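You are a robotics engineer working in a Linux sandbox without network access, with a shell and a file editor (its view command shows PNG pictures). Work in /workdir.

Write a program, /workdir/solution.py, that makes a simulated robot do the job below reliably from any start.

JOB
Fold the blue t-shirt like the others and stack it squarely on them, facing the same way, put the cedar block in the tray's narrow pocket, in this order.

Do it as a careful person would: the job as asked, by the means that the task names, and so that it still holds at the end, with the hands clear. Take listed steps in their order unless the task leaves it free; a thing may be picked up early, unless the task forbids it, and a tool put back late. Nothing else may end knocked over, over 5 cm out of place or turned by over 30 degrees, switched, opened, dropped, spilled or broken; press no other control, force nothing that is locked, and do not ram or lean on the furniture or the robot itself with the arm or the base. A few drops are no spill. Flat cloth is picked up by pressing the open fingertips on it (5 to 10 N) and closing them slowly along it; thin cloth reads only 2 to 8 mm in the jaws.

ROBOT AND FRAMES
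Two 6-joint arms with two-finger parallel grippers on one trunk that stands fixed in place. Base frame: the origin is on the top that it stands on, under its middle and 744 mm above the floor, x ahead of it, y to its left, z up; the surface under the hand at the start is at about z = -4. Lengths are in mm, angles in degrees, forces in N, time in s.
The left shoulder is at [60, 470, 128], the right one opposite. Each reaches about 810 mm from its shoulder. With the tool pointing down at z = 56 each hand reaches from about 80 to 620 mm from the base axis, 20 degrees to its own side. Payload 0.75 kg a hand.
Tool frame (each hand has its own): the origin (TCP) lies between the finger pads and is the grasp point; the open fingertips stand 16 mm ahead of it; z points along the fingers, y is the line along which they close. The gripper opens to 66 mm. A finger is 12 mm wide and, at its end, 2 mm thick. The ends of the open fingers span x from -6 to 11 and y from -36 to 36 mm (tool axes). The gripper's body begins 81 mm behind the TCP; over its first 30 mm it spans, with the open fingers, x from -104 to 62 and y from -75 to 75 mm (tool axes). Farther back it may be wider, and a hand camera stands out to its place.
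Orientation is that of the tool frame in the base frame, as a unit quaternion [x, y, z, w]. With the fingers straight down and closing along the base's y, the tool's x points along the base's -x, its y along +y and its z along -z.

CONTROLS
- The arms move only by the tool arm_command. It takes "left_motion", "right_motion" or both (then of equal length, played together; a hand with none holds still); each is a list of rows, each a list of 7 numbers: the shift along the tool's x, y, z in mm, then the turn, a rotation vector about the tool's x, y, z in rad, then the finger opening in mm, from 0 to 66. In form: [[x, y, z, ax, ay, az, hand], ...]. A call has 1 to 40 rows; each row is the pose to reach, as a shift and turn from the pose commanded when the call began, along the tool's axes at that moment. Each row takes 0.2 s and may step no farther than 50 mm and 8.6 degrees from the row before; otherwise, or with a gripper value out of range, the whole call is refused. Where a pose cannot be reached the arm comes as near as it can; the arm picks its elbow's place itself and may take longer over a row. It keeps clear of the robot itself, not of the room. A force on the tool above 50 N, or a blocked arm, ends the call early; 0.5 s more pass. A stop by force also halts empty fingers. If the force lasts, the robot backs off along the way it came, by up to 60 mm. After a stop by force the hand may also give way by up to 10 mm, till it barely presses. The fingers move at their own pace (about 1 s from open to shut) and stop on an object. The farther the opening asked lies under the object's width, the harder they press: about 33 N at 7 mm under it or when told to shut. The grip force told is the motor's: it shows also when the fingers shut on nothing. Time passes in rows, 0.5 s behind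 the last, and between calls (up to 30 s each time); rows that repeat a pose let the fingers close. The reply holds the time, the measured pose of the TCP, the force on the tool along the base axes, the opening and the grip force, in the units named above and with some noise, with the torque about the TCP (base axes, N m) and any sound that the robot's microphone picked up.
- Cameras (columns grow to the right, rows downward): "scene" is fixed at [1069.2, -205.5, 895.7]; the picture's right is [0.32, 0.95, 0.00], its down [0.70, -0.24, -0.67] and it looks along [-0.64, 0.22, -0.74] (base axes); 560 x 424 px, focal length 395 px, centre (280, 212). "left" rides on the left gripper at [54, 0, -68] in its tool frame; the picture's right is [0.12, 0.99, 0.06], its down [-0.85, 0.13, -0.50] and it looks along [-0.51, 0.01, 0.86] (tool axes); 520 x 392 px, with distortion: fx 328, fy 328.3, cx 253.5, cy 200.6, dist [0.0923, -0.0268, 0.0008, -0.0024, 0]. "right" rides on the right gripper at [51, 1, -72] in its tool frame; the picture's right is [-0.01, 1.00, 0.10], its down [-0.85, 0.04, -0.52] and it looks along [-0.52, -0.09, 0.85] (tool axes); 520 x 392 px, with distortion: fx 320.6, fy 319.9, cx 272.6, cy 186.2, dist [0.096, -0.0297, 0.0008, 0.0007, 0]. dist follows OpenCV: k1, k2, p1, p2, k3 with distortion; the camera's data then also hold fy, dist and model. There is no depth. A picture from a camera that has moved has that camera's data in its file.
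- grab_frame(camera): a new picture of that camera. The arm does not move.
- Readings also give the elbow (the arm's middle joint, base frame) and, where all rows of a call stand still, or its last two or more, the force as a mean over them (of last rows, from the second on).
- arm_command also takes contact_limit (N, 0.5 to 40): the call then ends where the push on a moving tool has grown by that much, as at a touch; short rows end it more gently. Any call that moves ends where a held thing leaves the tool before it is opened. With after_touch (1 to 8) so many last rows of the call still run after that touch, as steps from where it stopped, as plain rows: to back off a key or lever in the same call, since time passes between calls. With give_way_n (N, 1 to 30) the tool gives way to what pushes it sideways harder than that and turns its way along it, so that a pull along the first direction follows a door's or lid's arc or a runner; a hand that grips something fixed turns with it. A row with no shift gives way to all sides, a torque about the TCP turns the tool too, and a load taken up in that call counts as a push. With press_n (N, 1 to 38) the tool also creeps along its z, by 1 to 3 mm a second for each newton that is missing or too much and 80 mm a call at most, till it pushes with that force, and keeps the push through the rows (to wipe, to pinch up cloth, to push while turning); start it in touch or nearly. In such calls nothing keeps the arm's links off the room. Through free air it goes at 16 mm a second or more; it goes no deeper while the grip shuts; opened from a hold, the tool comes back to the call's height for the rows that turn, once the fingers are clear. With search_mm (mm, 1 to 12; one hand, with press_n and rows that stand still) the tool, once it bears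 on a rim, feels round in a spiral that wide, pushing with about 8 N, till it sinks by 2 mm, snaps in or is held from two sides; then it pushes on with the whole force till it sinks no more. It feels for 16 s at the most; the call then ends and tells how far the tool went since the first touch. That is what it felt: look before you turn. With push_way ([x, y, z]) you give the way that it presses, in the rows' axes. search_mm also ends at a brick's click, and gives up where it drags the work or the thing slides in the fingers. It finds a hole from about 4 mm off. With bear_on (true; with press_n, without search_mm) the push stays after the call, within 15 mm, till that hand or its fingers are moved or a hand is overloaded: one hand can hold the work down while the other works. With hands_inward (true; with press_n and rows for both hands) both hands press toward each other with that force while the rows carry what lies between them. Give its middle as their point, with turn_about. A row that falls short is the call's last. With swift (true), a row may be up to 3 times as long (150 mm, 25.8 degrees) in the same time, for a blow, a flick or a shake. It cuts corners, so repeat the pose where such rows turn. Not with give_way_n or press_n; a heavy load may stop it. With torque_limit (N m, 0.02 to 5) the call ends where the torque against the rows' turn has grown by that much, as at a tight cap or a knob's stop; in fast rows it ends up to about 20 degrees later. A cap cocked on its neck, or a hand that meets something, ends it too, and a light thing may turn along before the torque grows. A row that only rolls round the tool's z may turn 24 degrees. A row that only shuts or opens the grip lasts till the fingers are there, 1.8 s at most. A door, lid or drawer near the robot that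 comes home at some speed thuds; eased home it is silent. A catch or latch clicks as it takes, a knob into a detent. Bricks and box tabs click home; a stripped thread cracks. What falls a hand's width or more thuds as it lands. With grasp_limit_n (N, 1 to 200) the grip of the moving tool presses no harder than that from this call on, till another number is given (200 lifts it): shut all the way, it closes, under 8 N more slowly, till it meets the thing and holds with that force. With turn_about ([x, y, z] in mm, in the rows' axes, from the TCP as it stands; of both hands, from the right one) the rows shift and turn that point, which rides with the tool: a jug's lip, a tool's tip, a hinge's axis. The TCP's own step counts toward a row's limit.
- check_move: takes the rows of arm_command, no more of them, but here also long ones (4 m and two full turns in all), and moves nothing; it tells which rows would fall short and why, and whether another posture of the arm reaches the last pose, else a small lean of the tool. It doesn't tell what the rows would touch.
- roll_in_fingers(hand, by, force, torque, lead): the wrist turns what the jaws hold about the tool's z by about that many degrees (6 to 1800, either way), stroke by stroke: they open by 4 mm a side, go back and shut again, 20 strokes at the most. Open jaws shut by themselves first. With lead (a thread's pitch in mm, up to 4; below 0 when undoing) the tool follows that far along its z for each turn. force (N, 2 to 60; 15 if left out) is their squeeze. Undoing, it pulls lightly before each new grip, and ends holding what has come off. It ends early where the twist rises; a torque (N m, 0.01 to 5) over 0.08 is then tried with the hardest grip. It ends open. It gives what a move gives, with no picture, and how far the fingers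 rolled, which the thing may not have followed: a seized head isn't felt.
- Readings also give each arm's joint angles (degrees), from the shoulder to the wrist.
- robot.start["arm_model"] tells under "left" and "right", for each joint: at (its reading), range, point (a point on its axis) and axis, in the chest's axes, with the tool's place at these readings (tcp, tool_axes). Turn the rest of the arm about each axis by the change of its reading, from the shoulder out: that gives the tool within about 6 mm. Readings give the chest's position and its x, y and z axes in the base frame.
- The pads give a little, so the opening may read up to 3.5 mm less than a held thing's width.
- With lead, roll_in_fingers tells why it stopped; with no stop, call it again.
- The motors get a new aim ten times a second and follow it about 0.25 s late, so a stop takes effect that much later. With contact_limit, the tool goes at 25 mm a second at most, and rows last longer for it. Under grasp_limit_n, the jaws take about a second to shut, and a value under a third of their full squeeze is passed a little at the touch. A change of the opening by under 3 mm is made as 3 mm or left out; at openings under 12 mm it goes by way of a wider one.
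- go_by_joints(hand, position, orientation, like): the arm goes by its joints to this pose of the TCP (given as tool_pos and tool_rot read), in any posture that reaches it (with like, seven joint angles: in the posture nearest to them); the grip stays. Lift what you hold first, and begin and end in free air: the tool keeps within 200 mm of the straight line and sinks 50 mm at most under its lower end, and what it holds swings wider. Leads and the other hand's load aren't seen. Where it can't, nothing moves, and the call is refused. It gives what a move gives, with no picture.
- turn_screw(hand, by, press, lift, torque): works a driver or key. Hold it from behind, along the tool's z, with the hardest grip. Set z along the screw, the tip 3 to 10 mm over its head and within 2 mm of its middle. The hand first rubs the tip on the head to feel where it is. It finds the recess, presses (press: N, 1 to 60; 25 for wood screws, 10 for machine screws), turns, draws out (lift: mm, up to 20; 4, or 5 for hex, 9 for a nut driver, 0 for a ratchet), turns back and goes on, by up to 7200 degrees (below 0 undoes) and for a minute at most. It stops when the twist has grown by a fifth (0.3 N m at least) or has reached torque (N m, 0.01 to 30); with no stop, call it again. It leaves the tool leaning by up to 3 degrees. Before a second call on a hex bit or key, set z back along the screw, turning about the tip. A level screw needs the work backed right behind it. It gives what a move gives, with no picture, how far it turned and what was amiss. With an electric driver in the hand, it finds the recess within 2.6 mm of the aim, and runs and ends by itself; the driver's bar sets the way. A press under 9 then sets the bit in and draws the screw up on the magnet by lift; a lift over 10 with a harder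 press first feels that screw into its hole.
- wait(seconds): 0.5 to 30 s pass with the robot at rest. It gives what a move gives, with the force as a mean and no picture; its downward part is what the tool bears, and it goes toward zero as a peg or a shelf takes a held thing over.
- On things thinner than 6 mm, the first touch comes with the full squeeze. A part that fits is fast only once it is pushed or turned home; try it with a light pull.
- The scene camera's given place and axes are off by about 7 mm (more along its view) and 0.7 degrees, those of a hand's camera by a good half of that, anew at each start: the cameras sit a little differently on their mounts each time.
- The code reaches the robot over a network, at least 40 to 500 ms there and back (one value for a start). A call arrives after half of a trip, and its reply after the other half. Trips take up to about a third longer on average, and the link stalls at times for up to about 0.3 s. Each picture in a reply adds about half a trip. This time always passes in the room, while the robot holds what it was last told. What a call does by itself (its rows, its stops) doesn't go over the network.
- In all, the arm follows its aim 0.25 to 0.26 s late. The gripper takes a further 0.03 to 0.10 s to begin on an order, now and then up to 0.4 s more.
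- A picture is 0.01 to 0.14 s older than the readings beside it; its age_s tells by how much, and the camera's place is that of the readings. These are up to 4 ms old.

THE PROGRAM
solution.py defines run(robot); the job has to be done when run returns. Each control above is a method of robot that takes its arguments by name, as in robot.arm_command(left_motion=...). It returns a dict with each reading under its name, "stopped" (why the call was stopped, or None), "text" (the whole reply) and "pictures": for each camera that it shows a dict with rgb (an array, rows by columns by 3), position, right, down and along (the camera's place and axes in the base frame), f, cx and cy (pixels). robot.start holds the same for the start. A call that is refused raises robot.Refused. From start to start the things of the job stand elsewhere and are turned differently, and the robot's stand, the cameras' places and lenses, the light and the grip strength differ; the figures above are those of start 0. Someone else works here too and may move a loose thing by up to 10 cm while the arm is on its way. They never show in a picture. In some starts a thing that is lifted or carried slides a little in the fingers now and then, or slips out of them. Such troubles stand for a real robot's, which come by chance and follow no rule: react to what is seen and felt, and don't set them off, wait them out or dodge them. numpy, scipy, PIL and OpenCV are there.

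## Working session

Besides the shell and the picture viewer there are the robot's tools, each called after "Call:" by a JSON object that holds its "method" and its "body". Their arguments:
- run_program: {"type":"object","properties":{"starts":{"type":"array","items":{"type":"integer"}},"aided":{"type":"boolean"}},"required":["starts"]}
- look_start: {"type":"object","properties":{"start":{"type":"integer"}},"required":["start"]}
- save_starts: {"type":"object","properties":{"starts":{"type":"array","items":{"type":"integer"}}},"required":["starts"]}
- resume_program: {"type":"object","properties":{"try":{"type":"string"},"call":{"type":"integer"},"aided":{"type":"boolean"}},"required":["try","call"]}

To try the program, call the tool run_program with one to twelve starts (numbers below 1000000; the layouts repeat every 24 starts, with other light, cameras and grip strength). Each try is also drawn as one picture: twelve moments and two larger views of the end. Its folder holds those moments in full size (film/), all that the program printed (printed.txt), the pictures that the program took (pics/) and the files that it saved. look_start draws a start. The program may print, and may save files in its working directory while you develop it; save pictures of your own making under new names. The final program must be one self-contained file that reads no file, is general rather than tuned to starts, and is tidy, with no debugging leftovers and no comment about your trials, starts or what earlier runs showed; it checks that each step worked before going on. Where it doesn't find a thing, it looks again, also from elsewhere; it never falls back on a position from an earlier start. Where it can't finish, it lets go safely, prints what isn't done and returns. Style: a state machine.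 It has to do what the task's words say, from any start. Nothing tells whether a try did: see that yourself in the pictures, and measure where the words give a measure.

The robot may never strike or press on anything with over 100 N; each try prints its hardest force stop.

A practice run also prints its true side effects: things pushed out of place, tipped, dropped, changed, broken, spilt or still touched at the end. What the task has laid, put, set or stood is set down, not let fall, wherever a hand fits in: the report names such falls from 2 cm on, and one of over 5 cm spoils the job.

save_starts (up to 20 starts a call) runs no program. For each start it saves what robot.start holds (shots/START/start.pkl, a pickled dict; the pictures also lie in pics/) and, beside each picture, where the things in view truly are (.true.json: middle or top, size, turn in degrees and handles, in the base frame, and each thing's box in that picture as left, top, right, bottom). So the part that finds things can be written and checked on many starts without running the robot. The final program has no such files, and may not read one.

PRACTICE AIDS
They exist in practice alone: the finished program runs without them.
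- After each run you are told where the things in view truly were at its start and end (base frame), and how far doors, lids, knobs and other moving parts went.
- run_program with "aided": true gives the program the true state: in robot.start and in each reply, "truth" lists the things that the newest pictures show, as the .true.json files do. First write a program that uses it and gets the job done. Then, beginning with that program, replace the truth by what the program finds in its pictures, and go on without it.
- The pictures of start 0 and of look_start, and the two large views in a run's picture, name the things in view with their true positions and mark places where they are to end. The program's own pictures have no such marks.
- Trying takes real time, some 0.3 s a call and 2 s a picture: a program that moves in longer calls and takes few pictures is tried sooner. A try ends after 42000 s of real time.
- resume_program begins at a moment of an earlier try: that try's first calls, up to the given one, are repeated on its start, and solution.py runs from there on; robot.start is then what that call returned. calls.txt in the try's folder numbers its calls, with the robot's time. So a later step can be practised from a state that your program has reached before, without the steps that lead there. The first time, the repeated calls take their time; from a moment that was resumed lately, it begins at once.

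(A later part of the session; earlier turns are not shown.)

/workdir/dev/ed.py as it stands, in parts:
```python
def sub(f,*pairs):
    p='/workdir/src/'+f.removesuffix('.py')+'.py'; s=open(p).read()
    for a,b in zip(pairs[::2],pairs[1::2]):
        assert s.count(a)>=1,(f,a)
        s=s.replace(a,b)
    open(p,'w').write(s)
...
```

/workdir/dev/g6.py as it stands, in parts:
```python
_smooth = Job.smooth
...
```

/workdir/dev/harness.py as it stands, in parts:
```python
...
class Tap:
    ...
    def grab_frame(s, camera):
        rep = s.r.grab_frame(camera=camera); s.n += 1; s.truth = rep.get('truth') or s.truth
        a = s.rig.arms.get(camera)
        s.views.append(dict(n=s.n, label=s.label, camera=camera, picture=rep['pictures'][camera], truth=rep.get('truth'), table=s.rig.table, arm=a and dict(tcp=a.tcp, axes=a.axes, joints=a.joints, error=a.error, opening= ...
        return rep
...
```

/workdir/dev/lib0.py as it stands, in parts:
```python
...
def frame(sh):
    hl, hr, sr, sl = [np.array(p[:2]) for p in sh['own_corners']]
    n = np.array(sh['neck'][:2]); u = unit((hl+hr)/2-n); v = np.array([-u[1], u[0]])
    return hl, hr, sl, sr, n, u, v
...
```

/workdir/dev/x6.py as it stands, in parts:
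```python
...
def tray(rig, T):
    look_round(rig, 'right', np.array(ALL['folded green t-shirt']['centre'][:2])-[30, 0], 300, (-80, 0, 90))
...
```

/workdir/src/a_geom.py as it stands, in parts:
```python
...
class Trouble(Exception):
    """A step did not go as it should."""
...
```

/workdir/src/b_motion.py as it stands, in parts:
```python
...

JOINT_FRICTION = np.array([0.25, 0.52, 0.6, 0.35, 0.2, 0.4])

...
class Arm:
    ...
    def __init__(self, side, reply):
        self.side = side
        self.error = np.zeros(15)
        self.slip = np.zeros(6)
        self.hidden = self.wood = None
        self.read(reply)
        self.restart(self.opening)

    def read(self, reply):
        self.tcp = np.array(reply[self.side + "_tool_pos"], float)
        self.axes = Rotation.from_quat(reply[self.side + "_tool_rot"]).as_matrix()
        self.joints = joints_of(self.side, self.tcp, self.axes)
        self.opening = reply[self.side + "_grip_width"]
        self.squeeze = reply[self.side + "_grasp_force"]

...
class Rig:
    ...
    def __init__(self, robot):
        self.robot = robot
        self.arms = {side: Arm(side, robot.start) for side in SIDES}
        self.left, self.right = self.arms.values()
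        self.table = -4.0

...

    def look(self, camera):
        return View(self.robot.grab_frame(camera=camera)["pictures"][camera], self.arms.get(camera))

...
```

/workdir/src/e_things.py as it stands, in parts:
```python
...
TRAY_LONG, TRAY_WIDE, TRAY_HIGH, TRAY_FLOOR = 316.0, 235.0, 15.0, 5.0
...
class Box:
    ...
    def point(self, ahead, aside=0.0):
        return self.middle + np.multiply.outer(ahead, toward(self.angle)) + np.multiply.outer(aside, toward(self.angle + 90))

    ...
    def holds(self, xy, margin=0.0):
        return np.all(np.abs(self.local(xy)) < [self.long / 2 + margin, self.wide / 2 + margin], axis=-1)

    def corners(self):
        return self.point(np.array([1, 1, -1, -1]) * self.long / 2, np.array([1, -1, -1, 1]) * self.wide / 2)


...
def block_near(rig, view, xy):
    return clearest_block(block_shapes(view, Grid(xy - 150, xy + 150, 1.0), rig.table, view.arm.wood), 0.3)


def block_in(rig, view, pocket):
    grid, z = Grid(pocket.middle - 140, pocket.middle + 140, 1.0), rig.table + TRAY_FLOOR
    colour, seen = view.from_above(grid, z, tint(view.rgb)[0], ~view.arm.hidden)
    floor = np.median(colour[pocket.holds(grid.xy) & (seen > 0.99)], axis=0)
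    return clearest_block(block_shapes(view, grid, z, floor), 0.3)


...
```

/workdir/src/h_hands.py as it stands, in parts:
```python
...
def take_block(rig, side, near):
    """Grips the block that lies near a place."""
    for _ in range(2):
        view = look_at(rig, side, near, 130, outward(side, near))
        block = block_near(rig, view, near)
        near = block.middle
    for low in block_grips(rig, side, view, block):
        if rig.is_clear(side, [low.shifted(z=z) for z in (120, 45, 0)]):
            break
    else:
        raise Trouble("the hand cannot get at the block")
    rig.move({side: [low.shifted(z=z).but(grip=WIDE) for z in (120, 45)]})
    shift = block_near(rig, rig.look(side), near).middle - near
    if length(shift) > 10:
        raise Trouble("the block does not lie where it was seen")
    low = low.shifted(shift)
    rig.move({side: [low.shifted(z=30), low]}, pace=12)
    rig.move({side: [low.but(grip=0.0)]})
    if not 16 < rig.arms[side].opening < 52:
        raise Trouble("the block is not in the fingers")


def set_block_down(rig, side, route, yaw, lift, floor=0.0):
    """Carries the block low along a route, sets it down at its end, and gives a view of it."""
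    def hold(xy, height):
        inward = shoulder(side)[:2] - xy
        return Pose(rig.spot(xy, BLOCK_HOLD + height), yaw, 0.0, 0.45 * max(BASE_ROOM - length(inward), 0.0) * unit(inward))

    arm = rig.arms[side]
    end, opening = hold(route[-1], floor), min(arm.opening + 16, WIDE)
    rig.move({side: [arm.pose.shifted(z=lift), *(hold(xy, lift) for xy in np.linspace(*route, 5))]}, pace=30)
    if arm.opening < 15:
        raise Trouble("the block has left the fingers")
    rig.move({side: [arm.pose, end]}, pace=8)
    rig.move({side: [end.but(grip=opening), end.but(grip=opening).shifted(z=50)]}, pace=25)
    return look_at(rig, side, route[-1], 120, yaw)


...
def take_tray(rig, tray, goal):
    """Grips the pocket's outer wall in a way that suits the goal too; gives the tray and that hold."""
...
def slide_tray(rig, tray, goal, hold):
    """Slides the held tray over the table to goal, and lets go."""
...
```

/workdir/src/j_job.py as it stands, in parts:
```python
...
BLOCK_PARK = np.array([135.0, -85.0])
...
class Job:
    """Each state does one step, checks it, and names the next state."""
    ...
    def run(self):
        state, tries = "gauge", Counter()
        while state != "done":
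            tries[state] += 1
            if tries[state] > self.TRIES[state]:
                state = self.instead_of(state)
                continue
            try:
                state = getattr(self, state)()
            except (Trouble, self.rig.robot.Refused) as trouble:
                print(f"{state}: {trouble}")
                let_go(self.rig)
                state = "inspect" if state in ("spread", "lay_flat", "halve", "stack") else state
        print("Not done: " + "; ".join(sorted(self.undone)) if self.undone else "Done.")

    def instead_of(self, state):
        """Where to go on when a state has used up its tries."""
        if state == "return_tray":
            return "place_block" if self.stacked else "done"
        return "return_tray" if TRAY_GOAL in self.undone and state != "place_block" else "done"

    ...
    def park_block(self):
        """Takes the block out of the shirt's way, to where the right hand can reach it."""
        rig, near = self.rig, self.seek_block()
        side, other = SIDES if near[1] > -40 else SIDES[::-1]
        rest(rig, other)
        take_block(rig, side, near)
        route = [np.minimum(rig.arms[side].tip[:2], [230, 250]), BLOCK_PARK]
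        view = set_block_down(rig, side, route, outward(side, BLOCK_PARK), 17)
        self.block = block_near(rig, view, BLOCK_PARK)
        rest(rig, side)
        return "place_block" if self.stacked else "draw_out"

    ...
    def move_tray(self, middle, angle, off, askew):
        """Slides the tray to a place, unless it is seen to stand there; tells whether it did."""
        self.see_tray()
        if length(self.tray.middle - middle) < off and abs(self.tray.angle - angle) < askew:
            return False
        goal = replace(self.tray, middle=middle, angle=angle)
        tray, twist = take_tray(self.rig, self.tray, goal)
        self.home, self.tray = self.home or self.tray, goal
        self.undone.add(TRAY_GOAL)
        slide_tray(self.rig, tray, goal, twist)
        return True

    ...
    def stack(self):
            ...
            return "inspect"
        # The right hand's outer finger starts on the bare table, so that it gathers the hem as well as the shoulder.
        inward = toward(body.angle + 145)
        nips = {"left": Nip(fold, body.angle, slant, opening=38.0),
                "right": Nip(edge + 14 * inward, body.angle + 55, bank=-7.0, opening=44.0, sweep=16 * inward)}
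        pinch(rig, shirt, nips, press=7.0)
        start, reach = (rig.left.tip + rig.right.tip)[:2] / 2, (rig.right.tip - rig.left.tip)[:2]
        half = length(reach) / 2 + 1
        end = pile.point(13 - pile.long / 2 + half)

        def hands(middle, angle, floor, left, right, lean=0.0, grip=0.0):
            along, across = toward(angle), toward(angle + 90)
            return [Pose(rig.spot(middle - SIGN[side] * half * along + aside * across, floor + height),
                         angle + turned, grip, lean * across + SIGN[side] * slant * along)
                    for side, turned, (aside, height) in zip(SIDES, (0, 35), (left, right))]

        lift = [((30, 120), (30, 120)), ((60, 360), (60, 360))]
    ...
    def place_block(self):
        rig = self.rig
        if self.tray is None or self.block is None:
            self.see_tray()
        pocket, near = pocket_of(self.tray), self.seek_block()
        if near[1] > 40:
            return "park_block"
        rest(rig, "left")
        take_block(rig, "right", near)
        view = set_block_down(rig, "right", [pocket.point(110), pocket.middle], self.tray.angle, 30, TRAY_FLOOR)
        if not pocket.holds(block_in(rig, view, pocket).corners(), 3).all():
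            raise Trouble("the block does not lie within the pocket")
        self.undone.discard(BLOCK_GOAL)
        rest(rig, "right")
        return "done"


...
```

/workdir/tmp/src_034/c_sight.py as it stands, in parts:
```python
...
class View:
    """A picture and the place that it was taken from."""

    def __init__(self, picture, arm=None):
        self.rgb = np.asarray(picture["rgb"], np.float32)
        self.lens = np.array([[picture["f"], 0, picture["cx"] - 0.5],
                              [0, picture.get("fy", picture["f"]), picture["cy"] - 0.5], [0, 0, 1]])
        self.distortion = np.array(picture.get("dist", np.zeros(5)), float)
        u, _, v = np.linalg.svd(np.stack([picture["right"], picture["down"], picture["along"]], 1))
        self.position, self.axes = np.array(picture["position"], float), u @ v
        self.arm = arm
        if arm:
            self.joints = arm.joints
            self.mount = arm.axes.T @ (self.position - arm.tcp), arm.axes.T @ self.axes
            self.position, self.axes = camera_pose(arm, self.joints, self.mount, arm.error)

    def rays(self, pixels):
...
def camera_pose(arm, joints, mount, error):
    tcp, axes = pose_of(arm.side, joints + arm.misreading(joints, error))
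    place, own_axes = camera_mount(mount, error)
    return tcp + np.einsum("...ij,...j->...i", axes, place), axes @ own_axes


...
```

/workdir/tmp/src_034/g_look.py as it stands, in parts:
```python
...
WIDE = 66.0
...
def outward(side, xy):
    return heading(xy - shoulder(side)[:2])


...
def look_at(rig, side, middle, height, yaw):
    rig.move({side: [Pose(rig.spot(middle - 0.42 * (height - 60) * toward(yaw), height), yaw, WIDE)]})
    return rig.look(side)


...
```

```bash
cd /workdir && cat src/d_shapes.py src/e_things.py src/g_look.py; cat dev/build.py; ls dev
```

```text
# ---------------------------------------------------------------- outlines on the table

class Outline:
    """The footprint of a thing on a grid, with its rim as evenly spaced points, anticlockwise."""

    def __init__(self, grid, mask):
        self.grid, self.mask = grid, mask
        self.points = grid.xy[mask]
        self.middle = self.points.mean(0)
        self.area = len(self.points) * grid.cell**2
        rim = max(cv2.findContours(mask.astype(np.uint8), cv2.RETR_EXTERNAL, cv2.CHAIN_APPROX_NONE)[0], key=len)
        rim = ndimage.gaussian_filter1d(grid.place(rim[:, 0, ::-1]), 1.5, axis=0, mode="wrap")
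        run = np.r_[0, np.cumsum(np.linalg.norm(np.diff(rim, axis=0), axis=1))]
        self.rim = np.stack([np.interp(np.arange(run[-1]), run, c) for c in rim.T], 1)
        self.depths = (ndimage.distance_transform_edt(mask) - ndimage.distance_transform_edt(~mask)) * grid.cell

    def depth(self, xy):
        """How far inside the outline points lie."""
        return self.grid.sample(self.depths, np.atleast_2d(xy))

    def farthest(self, angle):
        return self.rim[np.argmax(self.rim @ toward(angle))]

    def inward(self, corner):
        """The direction that leads from a corner into the thing."""
        return unit(self.points[np.linalg.norm(self.points - corner, axis=1) < 35].mean(0) - corner)

    def edge(self, start, way):
        """Where a line from start along way leaves the outline."""
        line = start + np.arange(600.0)[:, None] * way
        return line[np.argmax(self.depth(line) < 0)]


def largest_part(mask):
    labels, count = ndimage.label(mask)
    if not count:
        return mask
    return ndimage.binary_fill_holes(labels == 1 + np.bincount(labels.ravel())[1:].argmax())


def dyed(view, dye):
    """The pixels of the blue or of the green shirt, without its print."""
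    colour, bright = tint(view.rgb)
    red, blue = np.moveaxis(colour, 2, 0)
    alike = {"blue": blue - red - 0.22, "green": np.minimum(view.arm.wood[0] - red - 0.25, -blue - 0.4 * red - 0.27)}[dye]
    alike[view.arm.hidden | (bright < 0.1 * np.percentile(bright, 85))] = -9.0
    score = ndimage.minimum_filter(alike, 5)
    best = np.percentile(score, 99.3)
    own = np.median(colour[score > best - 0.1], axis=0)
    return grown(shrunk((best > 0) & (alike > -0.04) & (np.linalg.norm(colour - own, axis=2) < 0.2), 1), 1)


def shirt_votes(view):
    """+1 on the blue shirt, -1 on the table, 0 on all else."""
    colour, bright = tint(view.rgb)
    cloth, hidden = dyed(view, "blue"), view.arm.hidden
    if not cloth.any():
        return np.zeros_like(bright)
    own = np.median(colour[cloth], axis=0) - view.arm.wood
    share = (colour - view.arm.wood) @ own / (own @ own)
    cloth |= grown(cloth, 3) & (share > 0.5)
    table = (share < 0.22) & (bright > 0.1 * np.percentile(bright, 85))
    return np.where(hidden, 0.0, np.where(cloth, 1.0, -1.0 * table))


def outline_from(views, votes, z, name, gap=0.0):
    """What some view votes for and none against, on the plane at height z; bays with a mouth under gap are filled."""
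    grid = Grid((0, -780), (820, 780), 1.5)
    votes = np.array([view.from_above(grid, z, own)[0] for view, own in zip(views, votes)])
    mask = largest_part(grown(shrunk(grown((votes.max(0) > 0.3) & (votes.min(0) > -0.6), 2), 3), 1))
    if mask.sum() * grid.cell**2 < 9000:
        raise Trouble(f"the {name} is not in sight")
    reach = gap / 2 / grid.cell
    return Outline(grid, shrunk(largest_part(grown(mask, reach)), reach))


def find_shirt(rig, views):
    return outline_from(views, map(shirt_votes, views), rig.table + 4.0, "blue shirt")


def shift_seen(rig, view, outline, xy):
    """How far a close view shows the shirt round xy to lie from its outline."""
    grid, reach = Grid(xy - 75, xy + 75, 1.5), 12
    votes = view.from_above(grid, rig.table + 4.0, shirt_votes(view))[0]
    votes = (votes * np.exp(-((grid.xy - xy)**2).sum(2) / (2 * 28.0**2)))[reach:-reach, reach:-reach]
    expected = np.clip(outline.depth(grid.xy) / 2.0, -1, 1)
    fit = cv2.matchTemplate(expected, votes.astype(np.float32), cv2.TM_CCORR) / (np.abs(votes).sum() + 1.0)
    shifts = (reach - np.moveaxis(np.indices(fit.shape), 0, -1)) * grid.cell
    best = np.unravel_index((fit - 0.003 * np.linalg.norm(shifts, axis=2)).argmax(), fit.shape)
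    if fit[best] < 0.5:
        raise Trouble("the shirt does not lie where it was seen")
    return shifts[best]


class Body:
    """The shirt's own axes, from the straight edge (hem or fold) that lies opposite the heading."""

    def __init__(self, outline, angle):
        self.outline = outline
        angles = angle + np.arange(-30, 30.1, 0.5)
        ahead = outline.rim @ toward(angles)
        nearness = np.exp(-np.abs(ahead - np.percentile(ahead, 5, axis=0)) / 12.0)
        self.angle = angle = angles[nearness.sum(0).argmax()]
        self.along, self.across = toward(angle), toward(angle + 90)
        band = outline.rim[outline.rim @ self.along < np.percentile(outline.rim @ self.along, 5) + 22]
        self.corners = {side: band[np.argmax(band @ toward(angle + 140 * SIGN[side]))] for side in SIDES}
        self.width = length(self.corners["left"] - self.corners["right"])
        self.origin = (self.corners["left"] + self.corners["right"]) / 2
        ends = [outline.edge(self.point(60, aside), -self.along) for aside in np.linspace(-0.35, 0.35, 9) * self.width]
        offsets = (ends - self.origin) @ self.along
        self.origin, self.waviness = self.point(offsets.mean()), np.ptp(offsets)
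        self.long = ((outline.rim - self.origin) @ self.along).max()

    def point(self, ahead, aside=0.0):
        return self.origin + ahead * self.along + aside * self.across

    def sides(self, ahead):
        """Both side edges, that far from the straight edge."""
        return {side: self.outline.edge(self.point(ahead), SIGN[side] * self.across) for side in SIDES}
# ---------------------------------------------------------------- the block, the pile and the tray

TRAY_LONG, TRAY_WIDE, TRAY_HIGH, TRAY_FLOOR = 316.0, 235.0, 15.0, 5.0
POCKET_SHARE, WALL_SHARE = 0.198, 0.0155


@dataclass(frozen=True)
class Box:
    """A rectangle on the table: its middle, the heading of its length, its length and its width."""
    middle: np.ndarray
    angle: float
    long: float
    wide: float

    def point(self, ahead, aside=0.0):
        return self.middle + np.multiply.outer(ahead, toward(self.angle)) + np.multiply.outer(aside, toward(self.angle + 90))

    def local(self, xy):
        return (xy - self.middle) @ np.stack([toward(self.angle), toward(self.angle + 90)], 1)

    def holds(self, xy, margin=0.0):
        return np.all(np.abs(self.local(xy)) < [self.long / 2 + margin, self.wide / 2 + margin], axis=-1)

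    def corners(self):
        return self.point(np.array([1, 1, -1, -1]) * self.long / 2, np.array([1, -1, -1, 1]) * self.wide / 2)


def box_round(points):
    middle, (a, b), angle = cv2.minAreaRect(points.astype(np.float32))
    return Box(np.array(middle), angle + 90 * (b > a), max(a, b), min(a, b))


def block_shapes(view, grid, z, ground):
    """Each block-sized rectangle at height z that is redder than the ground, with how clearly it stands out."""
    colour, bright = tint(view.rgb)
    dark = np.log(np.percentile(bright, 85) / (bright + 1.0))
    clear = ~view.arm.hidden & (dark < 1.6)
    tinge, contrast = colour - ground, np.linalg.norm(colour - ground, axis=2)
    rosy = tinge @ toward(25)
    reds = clear * np.clip([np.minimum(contrast, 2.5 * tinge[..., 0]), rosy, np.minimum(rosy + 0.3 * dark, 4 * rosy)], 0, None)
    bare, *feet = view.from_above(grid, z + 2.0, clear & (contrast < 0.16), *reds)
    seen, *tops = view.from_above(grid, z + 21.0, ~view.arm.hidden, *reds)
    for (foot, top), level in product(zip(feet, tops), np.geomspace(0.1, 0.4, 7)):
        red = np.minimum(foot, top)
        labels, _ = ndimage.label(grown(shrunk(red > level, 4 / grid.cell), 4 / grid.cell))
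        areas = np.bincount(labels.ravel()) * grid.cell**2
        for label in np.flatnonzero((areas > 400) & (areas < 2000)):
            part = labels == label
            box, halo = box_round(grid.xy[part]), grown(part, 8 / grid.cell)
            if (box.long < 54 and box.wide > 16 and seen[halo].min() > 0.5
                    and bare[grown(part, 30 / grid.cell) & ~halo].mean() > 0.25):
                step = 1 - red[halo & ~part].mean() / np.percentile(top[part], 25)
                filled = areas[label] / (box.long + grid.cell) / (box.wide + grid.cell)
                yield step * filled * np.exp(-np.log(areas[label] / 1100)**2 / 2), box


def clearest_block(shapes, least):
    score, box = max(shapes, key=lambda shape: shape[0], default=(0.0, None))
    if score < least:
        raise Trouble("the cedar block is not in sight")
    return box


def find_block(rig, views, tried):
    """The block anywhere on the table, rather not at places tried; the more views, the fainter it may be."""
    grid = Grid((-100, -750), (750, 750), 2.0)
    shapes = ((score * 0.75**sum(length(box.middle - place) < 25 for place in tried), box)
              for view in views for score, box in block_shapes(view, grid, rig.table, view.arm.wood))
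    return clearest_block(shapes, 0.66 - 0.026 * len(views))


def block_near(rig, view, xy):
    return clearest_block(block_shapes(view, Grid(xy - 150, xy + 150, 1.0), rig.table, view.arm.wood), 0.3)


def block_in(rig, view, pocket):
    grid, z = Grid(pocket.middle - 140, pocket.middle + 140, 1.0), rig.table + TRAY_FLOOR
    colour, seen = view.from_above(grid, z, tint(view.rgb)[0], ~view.arm.hidden)
    floor = np.median(colour[pocket.holds(grid.xy) & (seen > 0.99)], axis=0)
    return clearest_block(block_shapes(view, grid, z, floor), 0.3)


def crowding(rig, view, block, angle, size):
    """How much of the fingers' room is taken by other things when they close on the block along angle."""
    colour = tint(view.rgb)[0] - view.arm.wood
    taken = (np.linalg.norm(colour, axis=2) > 0.2) & (colour[..., 0] < 0.03) & ~view.arm.hidden
    grid = Grid(block.middle - 50, block.middle + 50, 1.0)
    return view.from_above(grid, rig.table + 12.0, taken)[0][Box(block.middle, angle, size + 30, 18).holds(grid.xy)].mean()


def top_height(rig, views, outline):
    """The height over the table at which all views of a folded shirt's print agree."""
    grid, heights, agreement = Grid(outline.middle - 110, outline.middle + 110, 2.0), np.arange(10.0, 100.0, 2.0), []
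    inside = outline.depth(grid.xy) > 15
    for height in heights:
        details = []
        for view in views:
            grey, seen = view.from_above(grid, rig.table + height, np.log(view.rgb.mean(2) + 6.0), ~view.arm.hidden)
            details.append((blur(grey, 1) - blur(grey, 3)) * shrunk(seen > 0.99, 7) * inside)
        agreement.append((np.sum(details, 0)**2).sum() / (np.square(details).sum() + 1e-9))
    return heights[np.argmax(agreement)]


def print_place(rig, views, outline, height):
    """The middle of the white print within an outline, or None where no print shows."""
    inside, white = outline.depths > 8, False
    for view in views:
        pale, seen = view.from_above(outline.grid, rig.table + height, blur(view.rgb.min(2), 1), ~view.arm.hidden)
        seen = inside & (seen > 0.99)
        if seen.sum() > 0.5 * inside.sum():
            white = white | (seen & (pale > 1.7 * np.median(pale[seen])))
    if np.sum(white) * outline.grid.cell**2 < 1200:
        return None
    return outline.grid.xy[largest_part(white)].mean(0)


def dye_outline(rig, views, dye, height=45.0):
    votes = [(2.0 * dyed(view, dye) - 1) * ~view.arm.hidden for view in views]
    return outline_from(views, votes, rig.table + height, f"{dye} shirt", 50.0)


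def folded_shirt(rig, views, dye):
    """The top shirt of the pile: a box that heads from its fold to its collar, its height and its outline."""
    height = top_height(rig, views, dye_outline(rig, views, dye))
    outline = dye_outline(rig, views, dye, height - 6.0)
    place = print_place(rig, views, outline, height)
    if place is None:
        raise Trouble(f"the {dye} shirt does not show its front")
    steps = (np.roll(outline.rim, 25, 0) - outline.rim) @ [1, 1j]
    angle = wrap(np.angle((steps**4).sum(), deg=True) / 4, heading(outline.middle - place), 90)
    box = Box(outline.middle, angle, 0.0, 0.0)
    low, high = np.percentile(box.local(outline.rim), [4, 96], axis=0)
    return Box(box.point(*(low + high) / 2), angle, *(high - low)), height, outline


def wall_relief(rig, views, grid):
    """Local brightness at the height of the tray's walls; not a number on cloth and where nothing was seen."""
    total = count = 0.0
    for view in views:
        free = ~(view.arm.hidden | dyed(view, "green") | dyed(view, "blue"))
        grey, seen = view.from_above(grid, rig.table + TRAY_HIGH, np.log(view.rgb.mean(2) + 6.0), free)
        seen = shrunk(seen > 0.99, 3)
        total, count = total + (blur(grey, 1) - blur(grey * seen, 12) / (blur(seen, 12) + 1e-6)) * seen, count + seen
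    return total / np.where(count, count, np.nan)


def fit_tray(rig, views, guess, turns, shift, scales):
    """How many walls were seen, and their middle lines as a box that heads from the pocket to the pile."""
    grid = Grid(guess.middle - 290, guess.middle + 290, 1.0)
    relief = wall_relief(rig, views, grid)
    steps, shifts, fits = np.arange(-250.0, 251.0), np.arange(-shift, shift + 1.0), []

    def ridges(angle, reach):
        """Along a line: how much darker it is just before (1), just after (-1), and on both sides (0)."""
        cuts = grid.sample(relief, replace(guess, angle=angle).point(*np.meshgrid(steps, np.linspace(-reach, reach, 60))))
        flanks = {way: np.tanh(np.nan_to_num(cuts - np.roll(cuts, 5 * way, 1)) / 0.1).mean(0) for way in (1, -1)}
        return {**flanks, 0: np.minimum(*flanks.values()).clip(0.0)}

    def best(flanks, walls):
        score = sum(np.interp(shifts + wall, steps, (flanks[way] + flanks[0]) / 2) for way, wall in walls.items())
        score -= 0.002 * np.abs(shifts)
        return score.max(), shifts[score.argmax()]

    for angle in guess.angle + turns:
        lengthwise, crosswise = ridges(angle, 100), ridges(angle + 90, 150)
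        for scale in scales:
            box = Box(guess.middle, angle, guess.long * scale, guess.wide * scale)
            ends, ahead = best(lengthwise, {-1: -box.long / 2, 0: (POCKET_SHARE - 0.5) * box.long, 1: box.long / 2})
            sides, aside = best(crosswise, {-1: -box.wide / 2, 1: box.wide / 2})
            fits.append((ends + sides, replace(box, middle=box.point(ahead, aside))))
    return max(fits, key=lambda fit: fit[0])


def find_tray(rig, views, guesses):
    """The tray near one of the guesses, each a middle and a heading."""
    fits = [fit_tray(rig, views, Box(*guess, TRAY_LONG, TRAY_WIDE), np.arange(-15, 16), 45, np.arange(0.88, 1.12, 0.01))
            for guess in guesses]
    walls, tray = max(fits, key=lambda fit: fit[0])
    if walls < 1.4:
        raise Trouble("the tray's walls are not in sight")
    return tray


def pocket_of(tray):
    wide = POCKET_SHARE * tray.long
    return Box(tray.point((wide - tray.long) / 2), tray.angle + 90, tray.wide, wide)


# ---------------------------------------------------------------- looking

WIDE = 66.0
REST = (330, 440, 260), -20
GAUGE_POSES = [((330, 200, 260), -90), ((220, 80, 150), -120), ((260, -60, 200), -70), ((300, 30, 140), -55, (20, 10)),
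               ((400, 20, 140), -30), ((220, 200, 200), -20, (20, -25)), ((330, 60, 250), 20, (-15, 0)),
               ((420, 230, 200), 30, (-25, -25)), ((240, 100, 160), 60, (15, -10)), ((380, 120, 150), 95, (0, -25))]
SEARCH_POSES = [((250, 400, 350), 0), ((300, 200, 340), 90), ((230, 300, 350), -90), ((200, 200, 260), 60),
                ((430, 300, 340), -90), ((430, 400, 350), 0, (15, 0)), ((380, 420, 350), 90)]
WORK_TIPS = [((200, 360, 290), (200, 60, 290)), ((400, 240, 290), (200, 180, 290)), ((460, 360, 290), (400, 180, 290))]


def own_side(rig, side, tip, yaw, lean=(0.0, 0.0)):
    """An open hand's pose, given for the left hand and mirrored for the right."""
    mirror = np.array([1.0, SIGN[side]])
    return Pose(rig.spot(mirror * tip[:2], tip[2]), yaw * SIGN[side], WIDE, mirror * lean)


def outward(side, xy):
    return heading(xy - shoulder(side)[:2])


def rest(rig, *sides):
    rig.move({side: [own_side(rig, side, *REST)] for side in sides})


def search(rig, find, *what):
    """Looks over the table from more and more places, till find succeeds."""
    views = []
    for pose in SEARCH_POSES:
        views += look_from(rig, [pose, pose])
        with suppress(Trouble):
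            return find(rig, views, *what)
    return find(rig, views, *what)


def look_from(rig, poses):
    rig.move({side: [own_side(rig, side, *pose)] for side, pose in zip(SIDES, poses)})
    return [rig.look(side) for side in SIDES]


def look_at_work(rig):
    """Views of the place where the shirt is folded."""
    return [view for tips in WORK_TIPS for view in look_from(rig, [(tip, -90) for tip in tips])]


def look_at(rig, side, middle, height, yaw):
    rig.move({side: [Pose(rig.spot(middle - 0.42 * (height - 60) * toward(yaw), height), yaw, WIDE)]})
    return rig.look(side)


def look_at_tray(rig, middle, angle):
    """Views of a tray that heads along angle, from three sides."""
    yaws = (-80, 0, 90) if angle < 60 else (-45, 20, 90, 140)
    return [look_at(rig, "right", middle, 300, yaw) for yaw in yaws]


#!/usr/bin/env python3
"""build.py experiment [run mark]"""
import sys,glob,pickle,base64,os
os.chdir('/workdir')
if not os.path.exists('tmp/starts.pkl'):
    pickle.dump({round(float(pickle.load(open(f,'rb'))['pictures']['scene']['position'][0]),1):int(f.split('/')[1]) for f in glob.glob('shots/*/start.pkl')},open('tmp/starts.pkl','wb'))
out=''.join(open(f).read() for f in sorted(glob.glob('src/[a-y]_*.py')))+open('dev/harness.py').read()
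out+=f"STARTS = {pickle.load(open('tmp/starts.pkl','rb'))}\n"
if len(sys.argv)>2:
    run=glob.glob('runs/'+sys.argv[2])[0]; m=pickle.load(open(run+'/log.pkl','rb'))['marks'][sys.argv[3]]
    out+=f"RESUME = pickle.loads(base64.b64decode({base64.b64encode(pickle.dumps(m))!r}))\n"; print('resume',run,m['n'])
else: out+="RESUME = None\n"
for e in sys.argv[1].split(','): out+=open(f'dev/{e}.py').read()
open('solution.py','w').write(out); compile(out,'solution.py','exec')
ba.py
ba2.py
blocks.py
bodies.py
build.py
core.py
crops.py
e1.py
e2.py
e3.py
e4.py
e5.py
e6.py
e7.py
e8.py
ed.py
edgeblock.py
edgetest.py
ends.py
fake.py
flow.sh
g1.py
g2.py
g3.py
g4.py
g5.py
g6.py
g7.py
g8.py
grips.py
halves.py
harness.py
hems.py
kin.py
lib0.py
nocloth.py
packs.py
piles.py
pinches.py
probe.py
quality.py
searches.py
sheet.py
short.py
show.sh
slides.py
stacks.py
steps.py
tops.py
vis.py
x1.py
x2.py
x3.py
x4.py
x5.py
x6.py
x7.py
```

```bash
cd /workdir && cat dev/quality.py; echo -----; cat dev/ends.py; echo -----; cat dev/packs.py; echo ----; cat dev/harness.py; echo ----; cat dev/fake.py; ls runs | tail -14; ls runs/041*120*
```

```text
from core import *
A=[]
for run in runs(sys.argv[1]):
    L=pickle.load(open(run+'/log.pkl','rb'))
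    K=[k for k in L['marks'] if k.startswith('check_stack')]
    if not K: continue
    m=L['marks'][K[-1]]; P=Box(**m['extra']['pile'])
    T={t['name']:t for v in L['views'] if m['n']<v['n']<m['n']+10 for t in v['truth'] or []}
    if not T: continue
    b,g=T['blue whale t-shirt'],T['folded green t-shirt']; P=replace(P,middle=np.array(g['centre'][:2]))
    loc=lambda p:np.round(P.local(np.array(p)[...,:2])).astype(int)
    c=loc(b['corners']); c=c[np.argsort(np.arctan2(c[:,1],c[:,0]))]
    W=[f"{rep['right_grip_width']}" for n,lab,kw,rep in L['calls'] if lab=='stack' and rep['right_grip_width']<10]
    print(run.split('/')[-1].replace('start',''),' '.join(f'({x:4},{y:4})' for x,y in c),'mid',loc(b['centre']),'neck',loc(b['neck']),'thick',b['top_z']-g['top_z'],'hem',loc(b['own_corners'])[:2,0],*W)
    if loc(b['own_corners'])[:2,0].min()>20: A.append(np.r_[c.ravel(),loc(b['centre']),loc(b['neck']),b['top_z']-g['top_z']])
print(np.mean(A,0).round(),'\n',np.std(A,0).round())
-----
from core import *
for run in runs(sys.argv[1]):
    L=pickle.load(open(run+'/log.pkl','rb'))
    K=[k for k in L['marks'] if k.startswith('check_stack')]
    if not K: continue
    m=L['marks'][K[-1]]; out=[]
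    V=[T for v in L['views'] if v['n']>m['n'] for T in [{t['name']:t for t in v['truth'] or []}] if 'blue whale t-shirt' in T and 'folded green t-shirt' in T]
    for T in (V[0],V[-1]):
        b,g=T['blue whale t-shirt'],T['folded green t-shirt']
        a=heading(np.array(b['neck'])-b['centre']); P=Box(np.array(b['centre'][:2]),a,0,0)
        loc=lambda p:np.round(P.local(np.array(p)[...,:2])).astype(int)
        c=loc(g['corners']); c=c[np.argsort(np.arctan2(c[:,1],c[:,0]))]
        out.append(f"a={a:.0f} g{loc(g['centre'])} "+' '.join(f'({x:4},{y:4})' for x,y in c))
    print(run.split('start')[-1],' | '.join(out))
-----
"""packs.py runs : the package from the scene camera and from above"""
from core import *
ims=[]
for run in runs(sys.argv[1]):
    rig,V,L=load(run)
    if 'check_stack' not in L['marks']: continue
    P=Box(**L['marks']['check_stack']['extra']['pile'])
    W=[v for v in V if v.label=='check_stack']
    g=Grid(P.middle-150,P.middle+150,1.0); im=mosaic(W,g,rig.table+62); line(im,g,P.corners()); text(im,run.split('start')[1]); ims.append(im)
    S=[v for v in V if v.camera=='scene']
    if S:
        v=S[-1]; u=np.ravel(v.pixels(at(P.middle,rig.table+50)[None])).astype(int)
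        ims.append(cv2.resize(np.ascontiguousarray(v.rgb[u[1]-65:u[1]+65,u[0]-65:u[0]+65,::-1]).astype(np.uint8),(300,300),interpolation=cv2.INTER_CUBIC))
show(ims,6)
----
import time, pickle, traceback, base64
np.set_printoptions(precision=1, suppress=True, linewidth=200)
_LOG = open('dev.txt', 'w')
def log(*a): print(*a, file=_LOG, flush=True)
class Tap:
    def __init__(s, robot):
        s.r = robot; s.start = robot.start; s.Refused = robot.Refused; s.n = RESUME['n'] if RESUME else 0
        s.t0 = time.time(); s.rig = None; s.truth = robot.start.get('truth'); s.marks = {}; s.views = []; s.calls = []; s.label = ''
    def _state(s):
        return dict(n=s.n, table=s.rig.table, arms={h: dict(hidden=a.hidden, wood=a.wood, error=a.error, slip=a.slip, command=a.command, aim=a.aim, pose=dict(vars(a.pose))) for h, a in s.rig.arms.items()})
    def grab_frame(s, camera):
        rep = s.r.grab_frame(camera=camera); s.n += 1; s.truth = rep.get('truth') or s.truth
        a = s.rig.arms.get(camera)
        s.views.append(dict(n=s.n, label=s.label, camera=camera, picture=rep['pictures'][camera], truth=rep.get('truth'), table=s.rig.table, arm=a and dict(tcp=a.tcp, axes=a.axes, joints=a.joints, error=a.error, opening=a.opening)))
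        return rep
    def arm_command(s, **kw):
        rep = s.r.arm_command(**kw); s.n += 1
        s.calls.append((s.n, s.label, kw, {k: v for k, v in rep.items() if k != 'pictures'}))
        log(f"[{s.n}] {s.label} rows={len(kw.get('left_motion') or kw.get('right_motion'))} t={rep['time']} real={time.time()-s.t0:.0f}", {k: v for k, v in kw.items() if 'motion' not in k} or '', rep['stopped'] or '', [l for l in rep['text'].split('\n') if l.split(':')[0] not in rep] or '')
        for h, a in s.rig.arms.items():
            if h+'_motion' in kw:
                a.read(rep); log(f"    {h[0]} {a.tip} d={a.tip-a.pose.tip} yaw={a.pose.yaw:.0f} lean={np.round(a.pose.lean)} F={rep[h+'_wrist_force']} w={a.opening} g={a.squeeze}")
        return rep
    def __getattr__(s, name):
        def call(**kw):
            rep = getattr(s.r, name)(**kw); s.n += 1; log(f'[{s.n}] {name}', rep.get('stopped'), rep['text'][:90] if name == 'check_move' else ''); return rep
        return call
    def attach(s, rig):
        s.rig = rig
        if RESUME:
            rig.table = RESUME['table']
            for h, d in RESUME['arms'].items():
                vars(rig.arms[h]).update(d); rig.arms[h].pose = Pose(**d['pose'])
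    def mark(s, name, **extra):
        s.label = name; k = name
        while k in s.marks: k += '+'
        s.marks[k] = dict(s._state(), name=name, extra=extra, start=s.number()); log('==', k, s.n)
    def thing(s, key):
        for t in s.truth or []:
            if key in t['name']: return t
    def number(s):
        return RESUME['start'] if RESUME else STARTS.get(round(s.start['pictures']['scene']['position'][0], 1))
    def save(s):
        pickle.dump(dict(marks=s.marks, views=s.views, calls=s.calls), open('log.pkl', 'wb'))
----
"""dry run of solution.py against an ideal arm"""
import sys,pickle,os,numpy as np
from scipy.spatial.transform import Rotation as Rot
os.makedirs('/workdir/tmp/dry',exist_ok=True); os.chdir('/workdir/tmp/dry')
sys.path.insert(0,'/workdir'); import solution as S
class Fake:
    class Refused(Exception): pass
    def __init__(s,n):
        sys.path.insert(0,'/workdir/dev'); import vis
        s.start=pickle.load(open(f'/workdir/shots/{n}/start.pkl','rb')); s.start['truth']=list(vis.truth(n).values()); s.cur=dict(s.start)
    def grab_frame(s,camera): return s.start
    def check_move(s,**k): return dict(text='ok')
    def go_by_joints(s,hand,position,orientation,like):
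        s.cur[hand+'_tool_pos']=position; s.cur[hand+'_tool_rot']=orientation; return dict(s.cur)
    def arm_command(s,**kw):
        for h in('left','right'):
            rows=kw.get(h+'_motion')
            if not rows: continue
            p=np.array(s.cur[h+'_tool_pos']); R=Rot.from_quat(s.cur[h+'_tool_rot']); prev=np.zeros(7)
            for r in np.array(rows):
                assert np.linalg.norm(r[:3]-prev[:3])<=50 and np.degrees((Rot.from_rotvec(prev[3:6]).inv()*Rot.from_rotvec(r[3:6])).magnitude())<=8.6; prev=r
                q=S.joints_of(h,p+R.apply(r[:3]),(R*Rot.from_rotvec(r[3:6])).as_matrix())
                if abs(q[5])>172 or abs(q[3])>100 or q[4]<10 or q[1]>69: print('limit',h,np.round(q),np.round(p+R.apply(r[:3])))
            s.cur[h+'_tool_pos']=p+R.apply(r[:3]); s.cur[h+'_tool_rot']=(R*Rot.from_rotvec(r[3:6])).as_quat(); s.cur[h+'_grip_width']=max(r[6],Fake.least); n=len(rows)
        s.cur['time']=round(s.cur['time']+.5+.2*n,1)
        return dict(s.cur)
S.calibrate=lambda *a:0
if os.path.exists("/workdir/tmp/mock.py"): exec(open("/workdir/tmp/mock.py").read())
for n in sys.argv[1:]: print(n); S.run(Fake(int(n)))
040_start22
040_start97
041_start120
041_start126
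041_start129
041_start131
041_start132
041_start133
041_start135
041_start137
041_start139
041_start140
041_start141
041_start142
calls.txt
dev.txt
film
film.png
log.pkl
pics
printed.txt
solution.py
```

```bash
cd /workdir && cp -r src tmp/src_042 && cat dev/ed.py && cat dev/probe.py dev/g6.py && cd dev && python3 - <<'EOF'
from ed import *
import os
os.chdir('/workdir')
def rep(f,a,b):
    s=open(f).read(); assert s.count(a)==1,(f,a,s.count(a)); open(f,'w').write(s.replace(a,b))
rep('src/g_look.py','''def look_at_tray(''','''def see_block(rig, side, near, pocket=None):
    """The block near a place on the table or in the pocket, and its view; from other sides if one does not show it."""
    yaw = pocket.angle - 90 if pocket else outward(side, near)
    for turned in (0, 50, -50):
        view = look_at(rig, side, near, 125, yaw + turned)
        with suppress(Trouble):
            return block_in(rig, view, pocket) if pocket else block_near(rig, view, near), view
    raise Trouble("the cedar block is not in sight")


def look_at_tray(''')
rep('src/h_hands.py','''        view = look_at(rig, side, near, 130, outward(side, near))
        block = block_near(rig, view, near)
''','''        block, view = see_block(rig, side, near)
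''')
rep('src/h_hands.py','''    """Carries the block low along a route, sets it down at its end, and gives a view of it."""''','''    """Carries the block low along a route and sets it down at its end."""''')
rep('src/h_hands.py','''    return look_at(rig, side, route[-1], 120, yaw)
''','')
rep('src/j_job.py','''        view = set_block_down(rig, side, route, outward(side, BLOCK_PARK), 17)
        self.block = block_near(rig, view, BLOCK_PARK)
''','''        set_block_down(rig, side, route, outward(side, BLOCK_PARK), 17)
        self.block, _ = see_block(rig, side, BLOCK_PARK)
''')
rep('src/j_job.py','''        view = set_block_down(rig, "right", [pocket.point(110), pocket.middle], self.tray.angle, 30, TRAY_FLOOR)
        if not pocket.holds(block_in(rig, view, pocket).corners(), 3).all():
''','''        set_block_down(rig, "right", [pocket.point(110), pocket.middle], self.tray.angle, 30, TRAY_FLOOR)
        block, _ = see_block(rig, "right", pocket.middle, pocket)
        if not pocket.holds(block.corners(), 3).all():
''')
rep('src/j_job.py','pile.point(13 - pile.long','pile.point(11 - pile.long')
rep('src/j_job.py','''            tries[state] += 1
            if tries[state] > self.TRIES[state]:''','''            tries[state, self.stacked] += 1
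            if tries[state, self.stacked] > self.TRIES[state]:''')
rep('src/j_job.py','''        if state == "return_tray":
''','''        if state == "park_block" and not self.stacked:
            return "draw_out"
        if state == "return_tray":
''')
rep('src/j_job.py','''        tray, twist = take_tray(self.rig, self.tray, goal)''','''        tray, hold = take_tray(self.rig, self.tray, goal)''')
rep('src/j_job.py','''slide_tray(self.rig, tray, goal, twist)''','''slide_tray(self.rig, tray, goal, hold)''')
rep('src/c_sight.py','''    def __init__(self, picture, arm=None):''','''    def __init__(self, picture, arm):''')
rep('src/c_sight.py','''    """A picture and the place that it was taken from."""''','''    """A hand's picture and the place that it was truly taken from."""''')
rep('src/c_sight.py','''        self.position, self.axes = np.array(picture["position"], float), u @ v
        self.arm = arm
        if arm:
            self.joints = arm.joints
            self.mount = arm.axes.T @ (self.position - arm.tcp), arm.axes.T @ self.axes
            self.position, self.axes = camera_pose(arm, self.joints, self.mount, arm.error)
''','''        self.arm, self.joints = arm, arm.joints
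        self.mount = arm.axes.T @ (picture["position"] - arm.tcp), arm.axes.T @ u @ v
        self.position, self.axes = camera_pose(arm, self.joints, self.mount, arm.error)
''')
rep('src/b_motion.py','''    def look(self, camera):
        return View(self.robot.grab_frame(camera=camera)["pictures"][camera], self.arms.get(camera))''','''    def look(self, side):
        return View(self.robot.grab_frame(camera=side)["pictures"][side], self.arms[side])''')
s=open('src/a_geom.py').read()
open('src/a_geom.py','w').write('''"""Folds the blue t-shirt onto the pile in the tray, then puts the cedar block in the tray's narrow pocket.

The states of Job, in their usual order:
    gauge, survey                      calibrate both arms on the table's grain, measure the tray and the pile
    park_block                         set the block aside, out of the shirt's way
    draw_out, spread, lay_flat, halve  open the shirt and fold it in half; inspect picks each of these by what it sees
    fetch_tray, stack, smooth          slide the pile within reach of both hands and lay the shirt on it, sides under
    check_stack, return_tray           measure the stack and slide the tray back to its place
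    place_block                        set the block down in the pocket

Lengths are in mm and angles in degrees, in the base frame.
"""

'''+s)
EOF
grep -n "View(" /workdir/dev/*.py | head -20
```

```text
def sub(f,*pairs):
    p='/workdir/src/'+f.removesuffix('.py')+'.py'; s=open(p).read()
    for a,b in zip(pairs[::2],pairs[1::2]):
        assert s.count(a)>=1,(f,a)
        s=s.replace(a,b)
    open(p,'w').write(s)
def between(f,a,b,new):
    p='/workdir/src/'+f.removesuffix('.py')+'.py'; s=open(p).read(); i=s.index(a); j=s.index(b,i+1) if b else len(s)
    open(p,'w').write(s[:i]+new+s[j:])
def spy(name, show=lambda r: r):
    f = globals()[name]
    def g(*a, **k):
        try: r = f(*a, **k)
        except Trouble as e: log('    ~', name, 'TROUBLE', e); raise
        log('    ~', name, show(r)); return r
    globals()[name] = g
Box.__repr__ = lambda b: f'Box({b.middle} {b.angle:.1f}° {b.long:.0f}x{b.wide:.0f})'
def _bodies(o): return int(o.area/100), *[f'[{b.angle:.0f}° w{b.width:.0f} wav{b.waviness:.0f} l{b.long:.0f} chest{length(np.subtract(*b.sides(FOLD_LINE).values())):.0f} {b.origin}]' for b in (Body(o, 0), Body(o, -45))]
for _n in ('calibrate', 'shift_seen', 'find_block', 'block_near', 'block_in', 'fit_tray', 'crowding'): spy(_n)
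spy('folded_shirt', lambda r: r[:2]); spy('find_shirt', _bodies)
def _state(name):
    f = getattr(Job, name)
    def g(self):
        T = self.rig.robot
        T.mark(name, **{k: (dict(vars(v)) if isinstance(v, Box) else (v.grid.low, v.grid.cell, np.packbits(v.mask), v.mask.shape) if isinstance(v, Outline) else set(v) if isinstance(v, set) else v) for k, v in vars(self).items() if k != 'rig'})
        try: return f(self)
        except (Trouble, T.Refused) as e: log('!! TROUBLE', name, e); raise
        finally: T.save()
    setattr(Job, name, g)
def run(robot):
    T = Tap(robot); job = Job(T); T.attach(job.rig)
    if RESUME:
        for k, v in RESUME['extra'].items():
            if isinstance(v, dict): v = Box(**v)
            elif isinstance(v, tuple): v = Outline(Grid(v[0], v[0]+(np.array(v[3])-.5)*v[1], v[1]), np.unpackbits(v[2])[:np.prod(v[3])].reshape(v[3]) > 0)
            setattr(job, k, v)
        Job.gauge = lambda s: RESUME['name']
    for n in Job.TRIES: _state(n)
    try: job.run(); T.mark('end')
    except Exception as e: log(traceback.format_exc()); print(repr(e))
    finally: T.save()
_smooth = Job.smooth
def smooth(self):
    r = _smooth(self); self.rig.look('scene'); return r
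Job.smooth = smooth
/workdir/dev/core.py:19:        w = View(v['picture'], a); w.label, w.n, w.camera, w.truth = v['label'], v['n'], v['camera'], {t['name']: t for t in v['truth'] or []}; V.append(w)
```

```bash
cd /workdir && cat dev/core.py | head -40; cat src/[a-y]_*.py > solution.py && python3 -m pyflakes solution.py; python3 -c "import solution" && timeout 500 python3 dev/fake.py 4 | head -30; wc -l solution.py; awk 'length>125' solution.py
```

```text
import glob
for f in sorted(glob.glob('/workdir/src/[a-y]_*.py')): exec(compile(open(f).read(), f, 'exec'))
import pickle, types, os, sys
sys.path.insert(0, '/workdir/dev'); import vis
np.set_printoptions(precision=1, suppress=True, linewidth=190)
def load(run):
    """rig stub and views of a dev run"""
    L = pickle.load(open(run+'/log.pkl', 'rb')); arms = {}
    for h in SIDES:
        a = arms[h] = Arm.__new__(Arm); a.side = h; a.hidden = False
        for m in L['marks'].values(): a.hidden = m['arms'][h].get('hidden', False); a.wood = m['arms'][h].get('wood')
        if a.wood is None and L['views']: a.wood = np.median([tint(v['picture']['rgb'])[0][20:130,160:360] for v in L['views'] if v['camera'] == h and v['label'] == 'gauge'],axis=(0,1,2))
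        G = [v['picture']['rgb'].max(2) for v in L['views'] if v['camera'] == h and v['label'] == 'gauge']
        if G and a.hidden is False: b = blur(np.percentile(G, 80, axis=0), 1.0); a.hidden = grown(b < .5*np.percentile(b, 80), 5)
    V = []
    for v in L['views']:
        a = arms.get(v['camera'])
        if a: vars(a).update(v['arm'])
        w = View(v['picture'], a); w.label, w.n, w.camera, w.truth = v['label'], v['n'], v['camera'], {t['name']: t for t in v['truth'] or []}; V.append(w)
        w.state = w.label; w.label = ([k for k, m in L['marks'].items() if m['n'] < w.n] or [w.label])[-1]
    rig = Rig.__new__(Rig); rig.arms = arms; rig.left, rig.right = arms.values(); rig.table = L['views'][-1]['table'] if V else 0
    return rig, V, L
def runs(g): return sum([sorted(glob.glob('/workdir/runs/'+x), key=lambda r: (r.split('_start')[0], int(r.split('_start')[1]))) for x in g.split(',')], [])
def mosaic(views, grid, z):
    acc = 0; W = 1e-6
    for v in views:
        w = ndimage.distance_transform_edt(np.pad(~(v.arm.hidden if v.arm else np.zeros(v.rgb.shape[:2], bool)), 1))[1:-1, 1:-1]
        im, w = v.from_above(grid, z, v.rgb*190/np.percentile(v.rgb, 92), np.minimum(w, 15))
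        w = w/((grid.xy-v.position[:2])**2).sum(2).clip(1e4)**3*1e18; acc = acc+im*w[..., None]; W = W+w
    return np.ascontiguousarray(np.clip(acc/W[..., None], 0, 255).astype(np.uint8)[..., ::-1])
def px(grid, p): return np.round(grid.index(np.asarray(p)[..., :2])[..., ::-1]).astype(np.int32)
def dot(im, grid, p, c=(0, 0, 255), r=3): cv2.circle(im, tuple(map(int, px(grid, p))), r, c, -1)
def line(im, grid, P, c=(0, 255, 255), closed=True): cv2.polylines(im, [px(grid, P)], closed, c)
def text(im, t, row=0): cv2.putText(im, str(t), (4, 16+16*row), 0, 0.5, (0, 0, 0), 3); cv2.putText(im, str(t), (4, 16+16*row), 0, 0.5, (0, 255, 255), 1)
def show(ims, n, f='v'): cv2.imwrite(f'/workdir/tmp/{f}.png', vis.grid(ims, n))
1325 solution.py
        return np.r_[frame.T @ (place - origin), Rotation.from_matrix(frame.T @ axes).as_rotvec(), np.clip(grip, 0, 66)].tolist()
    reds = clear * np.clip([np.minimum(contrast, 2.5 * tinge[..., 0]), rosy, np.minimum(rosy + 0.3 * dark, 4 * rosy)], 0, None)
python3.13: No module named pyflakes
Traceback (most recent call last):
  File "/workdir/dev/fake.py", line 28, in <module>
    if os.path.exists("/workdir/tmp/mock.py"): exec(open("/workdir/tmp/mock.py").read())
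                                               ~~~~^^^^^^^^^^^^^^^^^^^^^^^^^^^^^^^^^^^^^
  File "<string>", line 25, in <module>
AttributeError: module 'solution' has no attribute 'Tap'
```

```bash
cd /workdir && cat tmp/mock.py; cd dev && python3 - <<'EOF'
from ed import *
sub('b_motion','''        return np.r_[frame.T @ (place - origin), Rotation.from_matrix(frame.T @ axes).as_rotvec(), np.clip(grip, 0, 66)].tolist()''','''        twist = Rotation.from_matrix(frame.T @ axes).as_rotvec()
        return np.r_[frame.T @ (place - origin), twist, np.clip(grip, 0, WIDE)].tolist()''','''JOINT_FRICTION =''','''WIDE = 66.0
JOINT_FRICTION =''')
sub('g_look','''WIDE = 66.0
''','')
sub('e_things','''    reds = clear * np.clip([np.minimum(contrast, 2.5 * tinge[..., 0]), rosy, np.minimum(rosy + 0.3 * dark, 4 * rosy)], 0, None)''','''    measures = np.minimum(contrast, 2.5 * tinge[..., 0]), rosy, np.minimum(rosy + 0.3 * dark, 4 * rosy)
    reds = clear * np.clip(measures, 0, None)''')
s=open('core.py').read()
s=s.replace("def load(run):",'''_view_init = View.__init__
def _any_view(self, picture, arm):
    if arm: return _view_init(self, picture, arm)
    _view_init(self, picture, types.SimpleNamespace(side='left', joints=np.zeros(6), axes=np.eye(3), tcp=np.zeros(3), error=np.zeros(15), misreading=lambda *a: 0))
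    self.position, self.axes = self.mount; self.arm = None
View.__init__ = _any_view
def load(run):''')
open('core.py','w').write(s)
open('g6.py','w').write('''_smooth = Job.smooth
def smooth(self):
    r = _smooth(self); self.rig.robot.grab_frame('scene'); return r
Job.smooth = smooth
''')
EOF
cd /workdir; python3 dev/build.py g6,probe && timeout 500 python3 dev/fake.py 4 | head -30
```

```text
A=np.array; W={}
def _T(rig,k): return [t for t in rig.robot.start['truth'] if k in t['name']][0]
def _w(rig):
    if W.get('rig') is not rig:
        t=_T(rig,'bamboo'); b=_T(rig,'cedar'); W.update(rig=rig,tray=S.Box(A(t['centre'][:2]),S.wrap(t['yaw']-90),t['size'][1]-4,t['size'][0]-4),block=S.Box(A(b['centre'][:2]),b['yaw'],8,7),last=None)
    return W
def _find(rig,V):
    g=S.Grid((0,-330),(800,760),1.5); l=[m['name'] for m in rig.robot.marks.values()][:-1]; l=([x for x in l if x in('draw_out','spread','lay_flat','halve')] or [0])[-1]
    c,An,hl,hw={0:(_T(rig,'blue')['centre'][:2],-10,90,90),'draw_out':((380,150),0,60,190),'spread':((320,150),0,150,142),'lay_flat':((350,105),-10,220,148)}.get(l,(A([230,210.])+S.toward(-45)*105,-45,105,148))
    return S.Outline(g,(abs((g.xy-c)@S.toward(An))<hl)&(abs((g.xy-c)@S.toward(An+90))<hw))
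S.find_shirt=_find; S.shift_seen=lambda *a:np.zeros(2); S.crowding=lambda *a:0
S.find_block=S.block_near=S.block_in=lambda rig,*a:_w(rig)['block']
S.fit_tray=lambda rig,*a:(3,_w(rig)['tray'])
def _pile(rig,*a):
    t=_w(rig)['tray']; b=S.Box(t.point(33),S.wrap(t.angle+180),213,181); import types; return b,40.,types.SimpleNamespace(rim=b.corners())
S.folded_shirt=_pile; S.dye_outline=lambda *a:_pile(*a)[0]
_sl=S.slide_tray
def sl(rig,t,g,w): _sl(rig,t,g,w); W['tray']=g; p=S.tray_path(t,g); print('  bow',len(p),round((p[len(p)//2-1].middle-(t.middle+g.middle)/2)[0]),end='')
S.slide_tray=sl
_sb=S.set_block_down
def sb(rig,side,route,*a):
    W['block']=S.replace(W['block'],middle=route[-1]); Fake.least=20
    try: return _sb(rig,side,route,*a)
    finally: Fake.least=3
S.set_block_down=sb; Fake.least=3; S.Tap.save=lambda s:0
_tb=S.take_block
def tb(*a):
    Fake.least=20
    try: return _tb(*a)
    finally: Fake.least=3
S.take_block=tb
4
  bow 20 80  bow 20 100Done.
```

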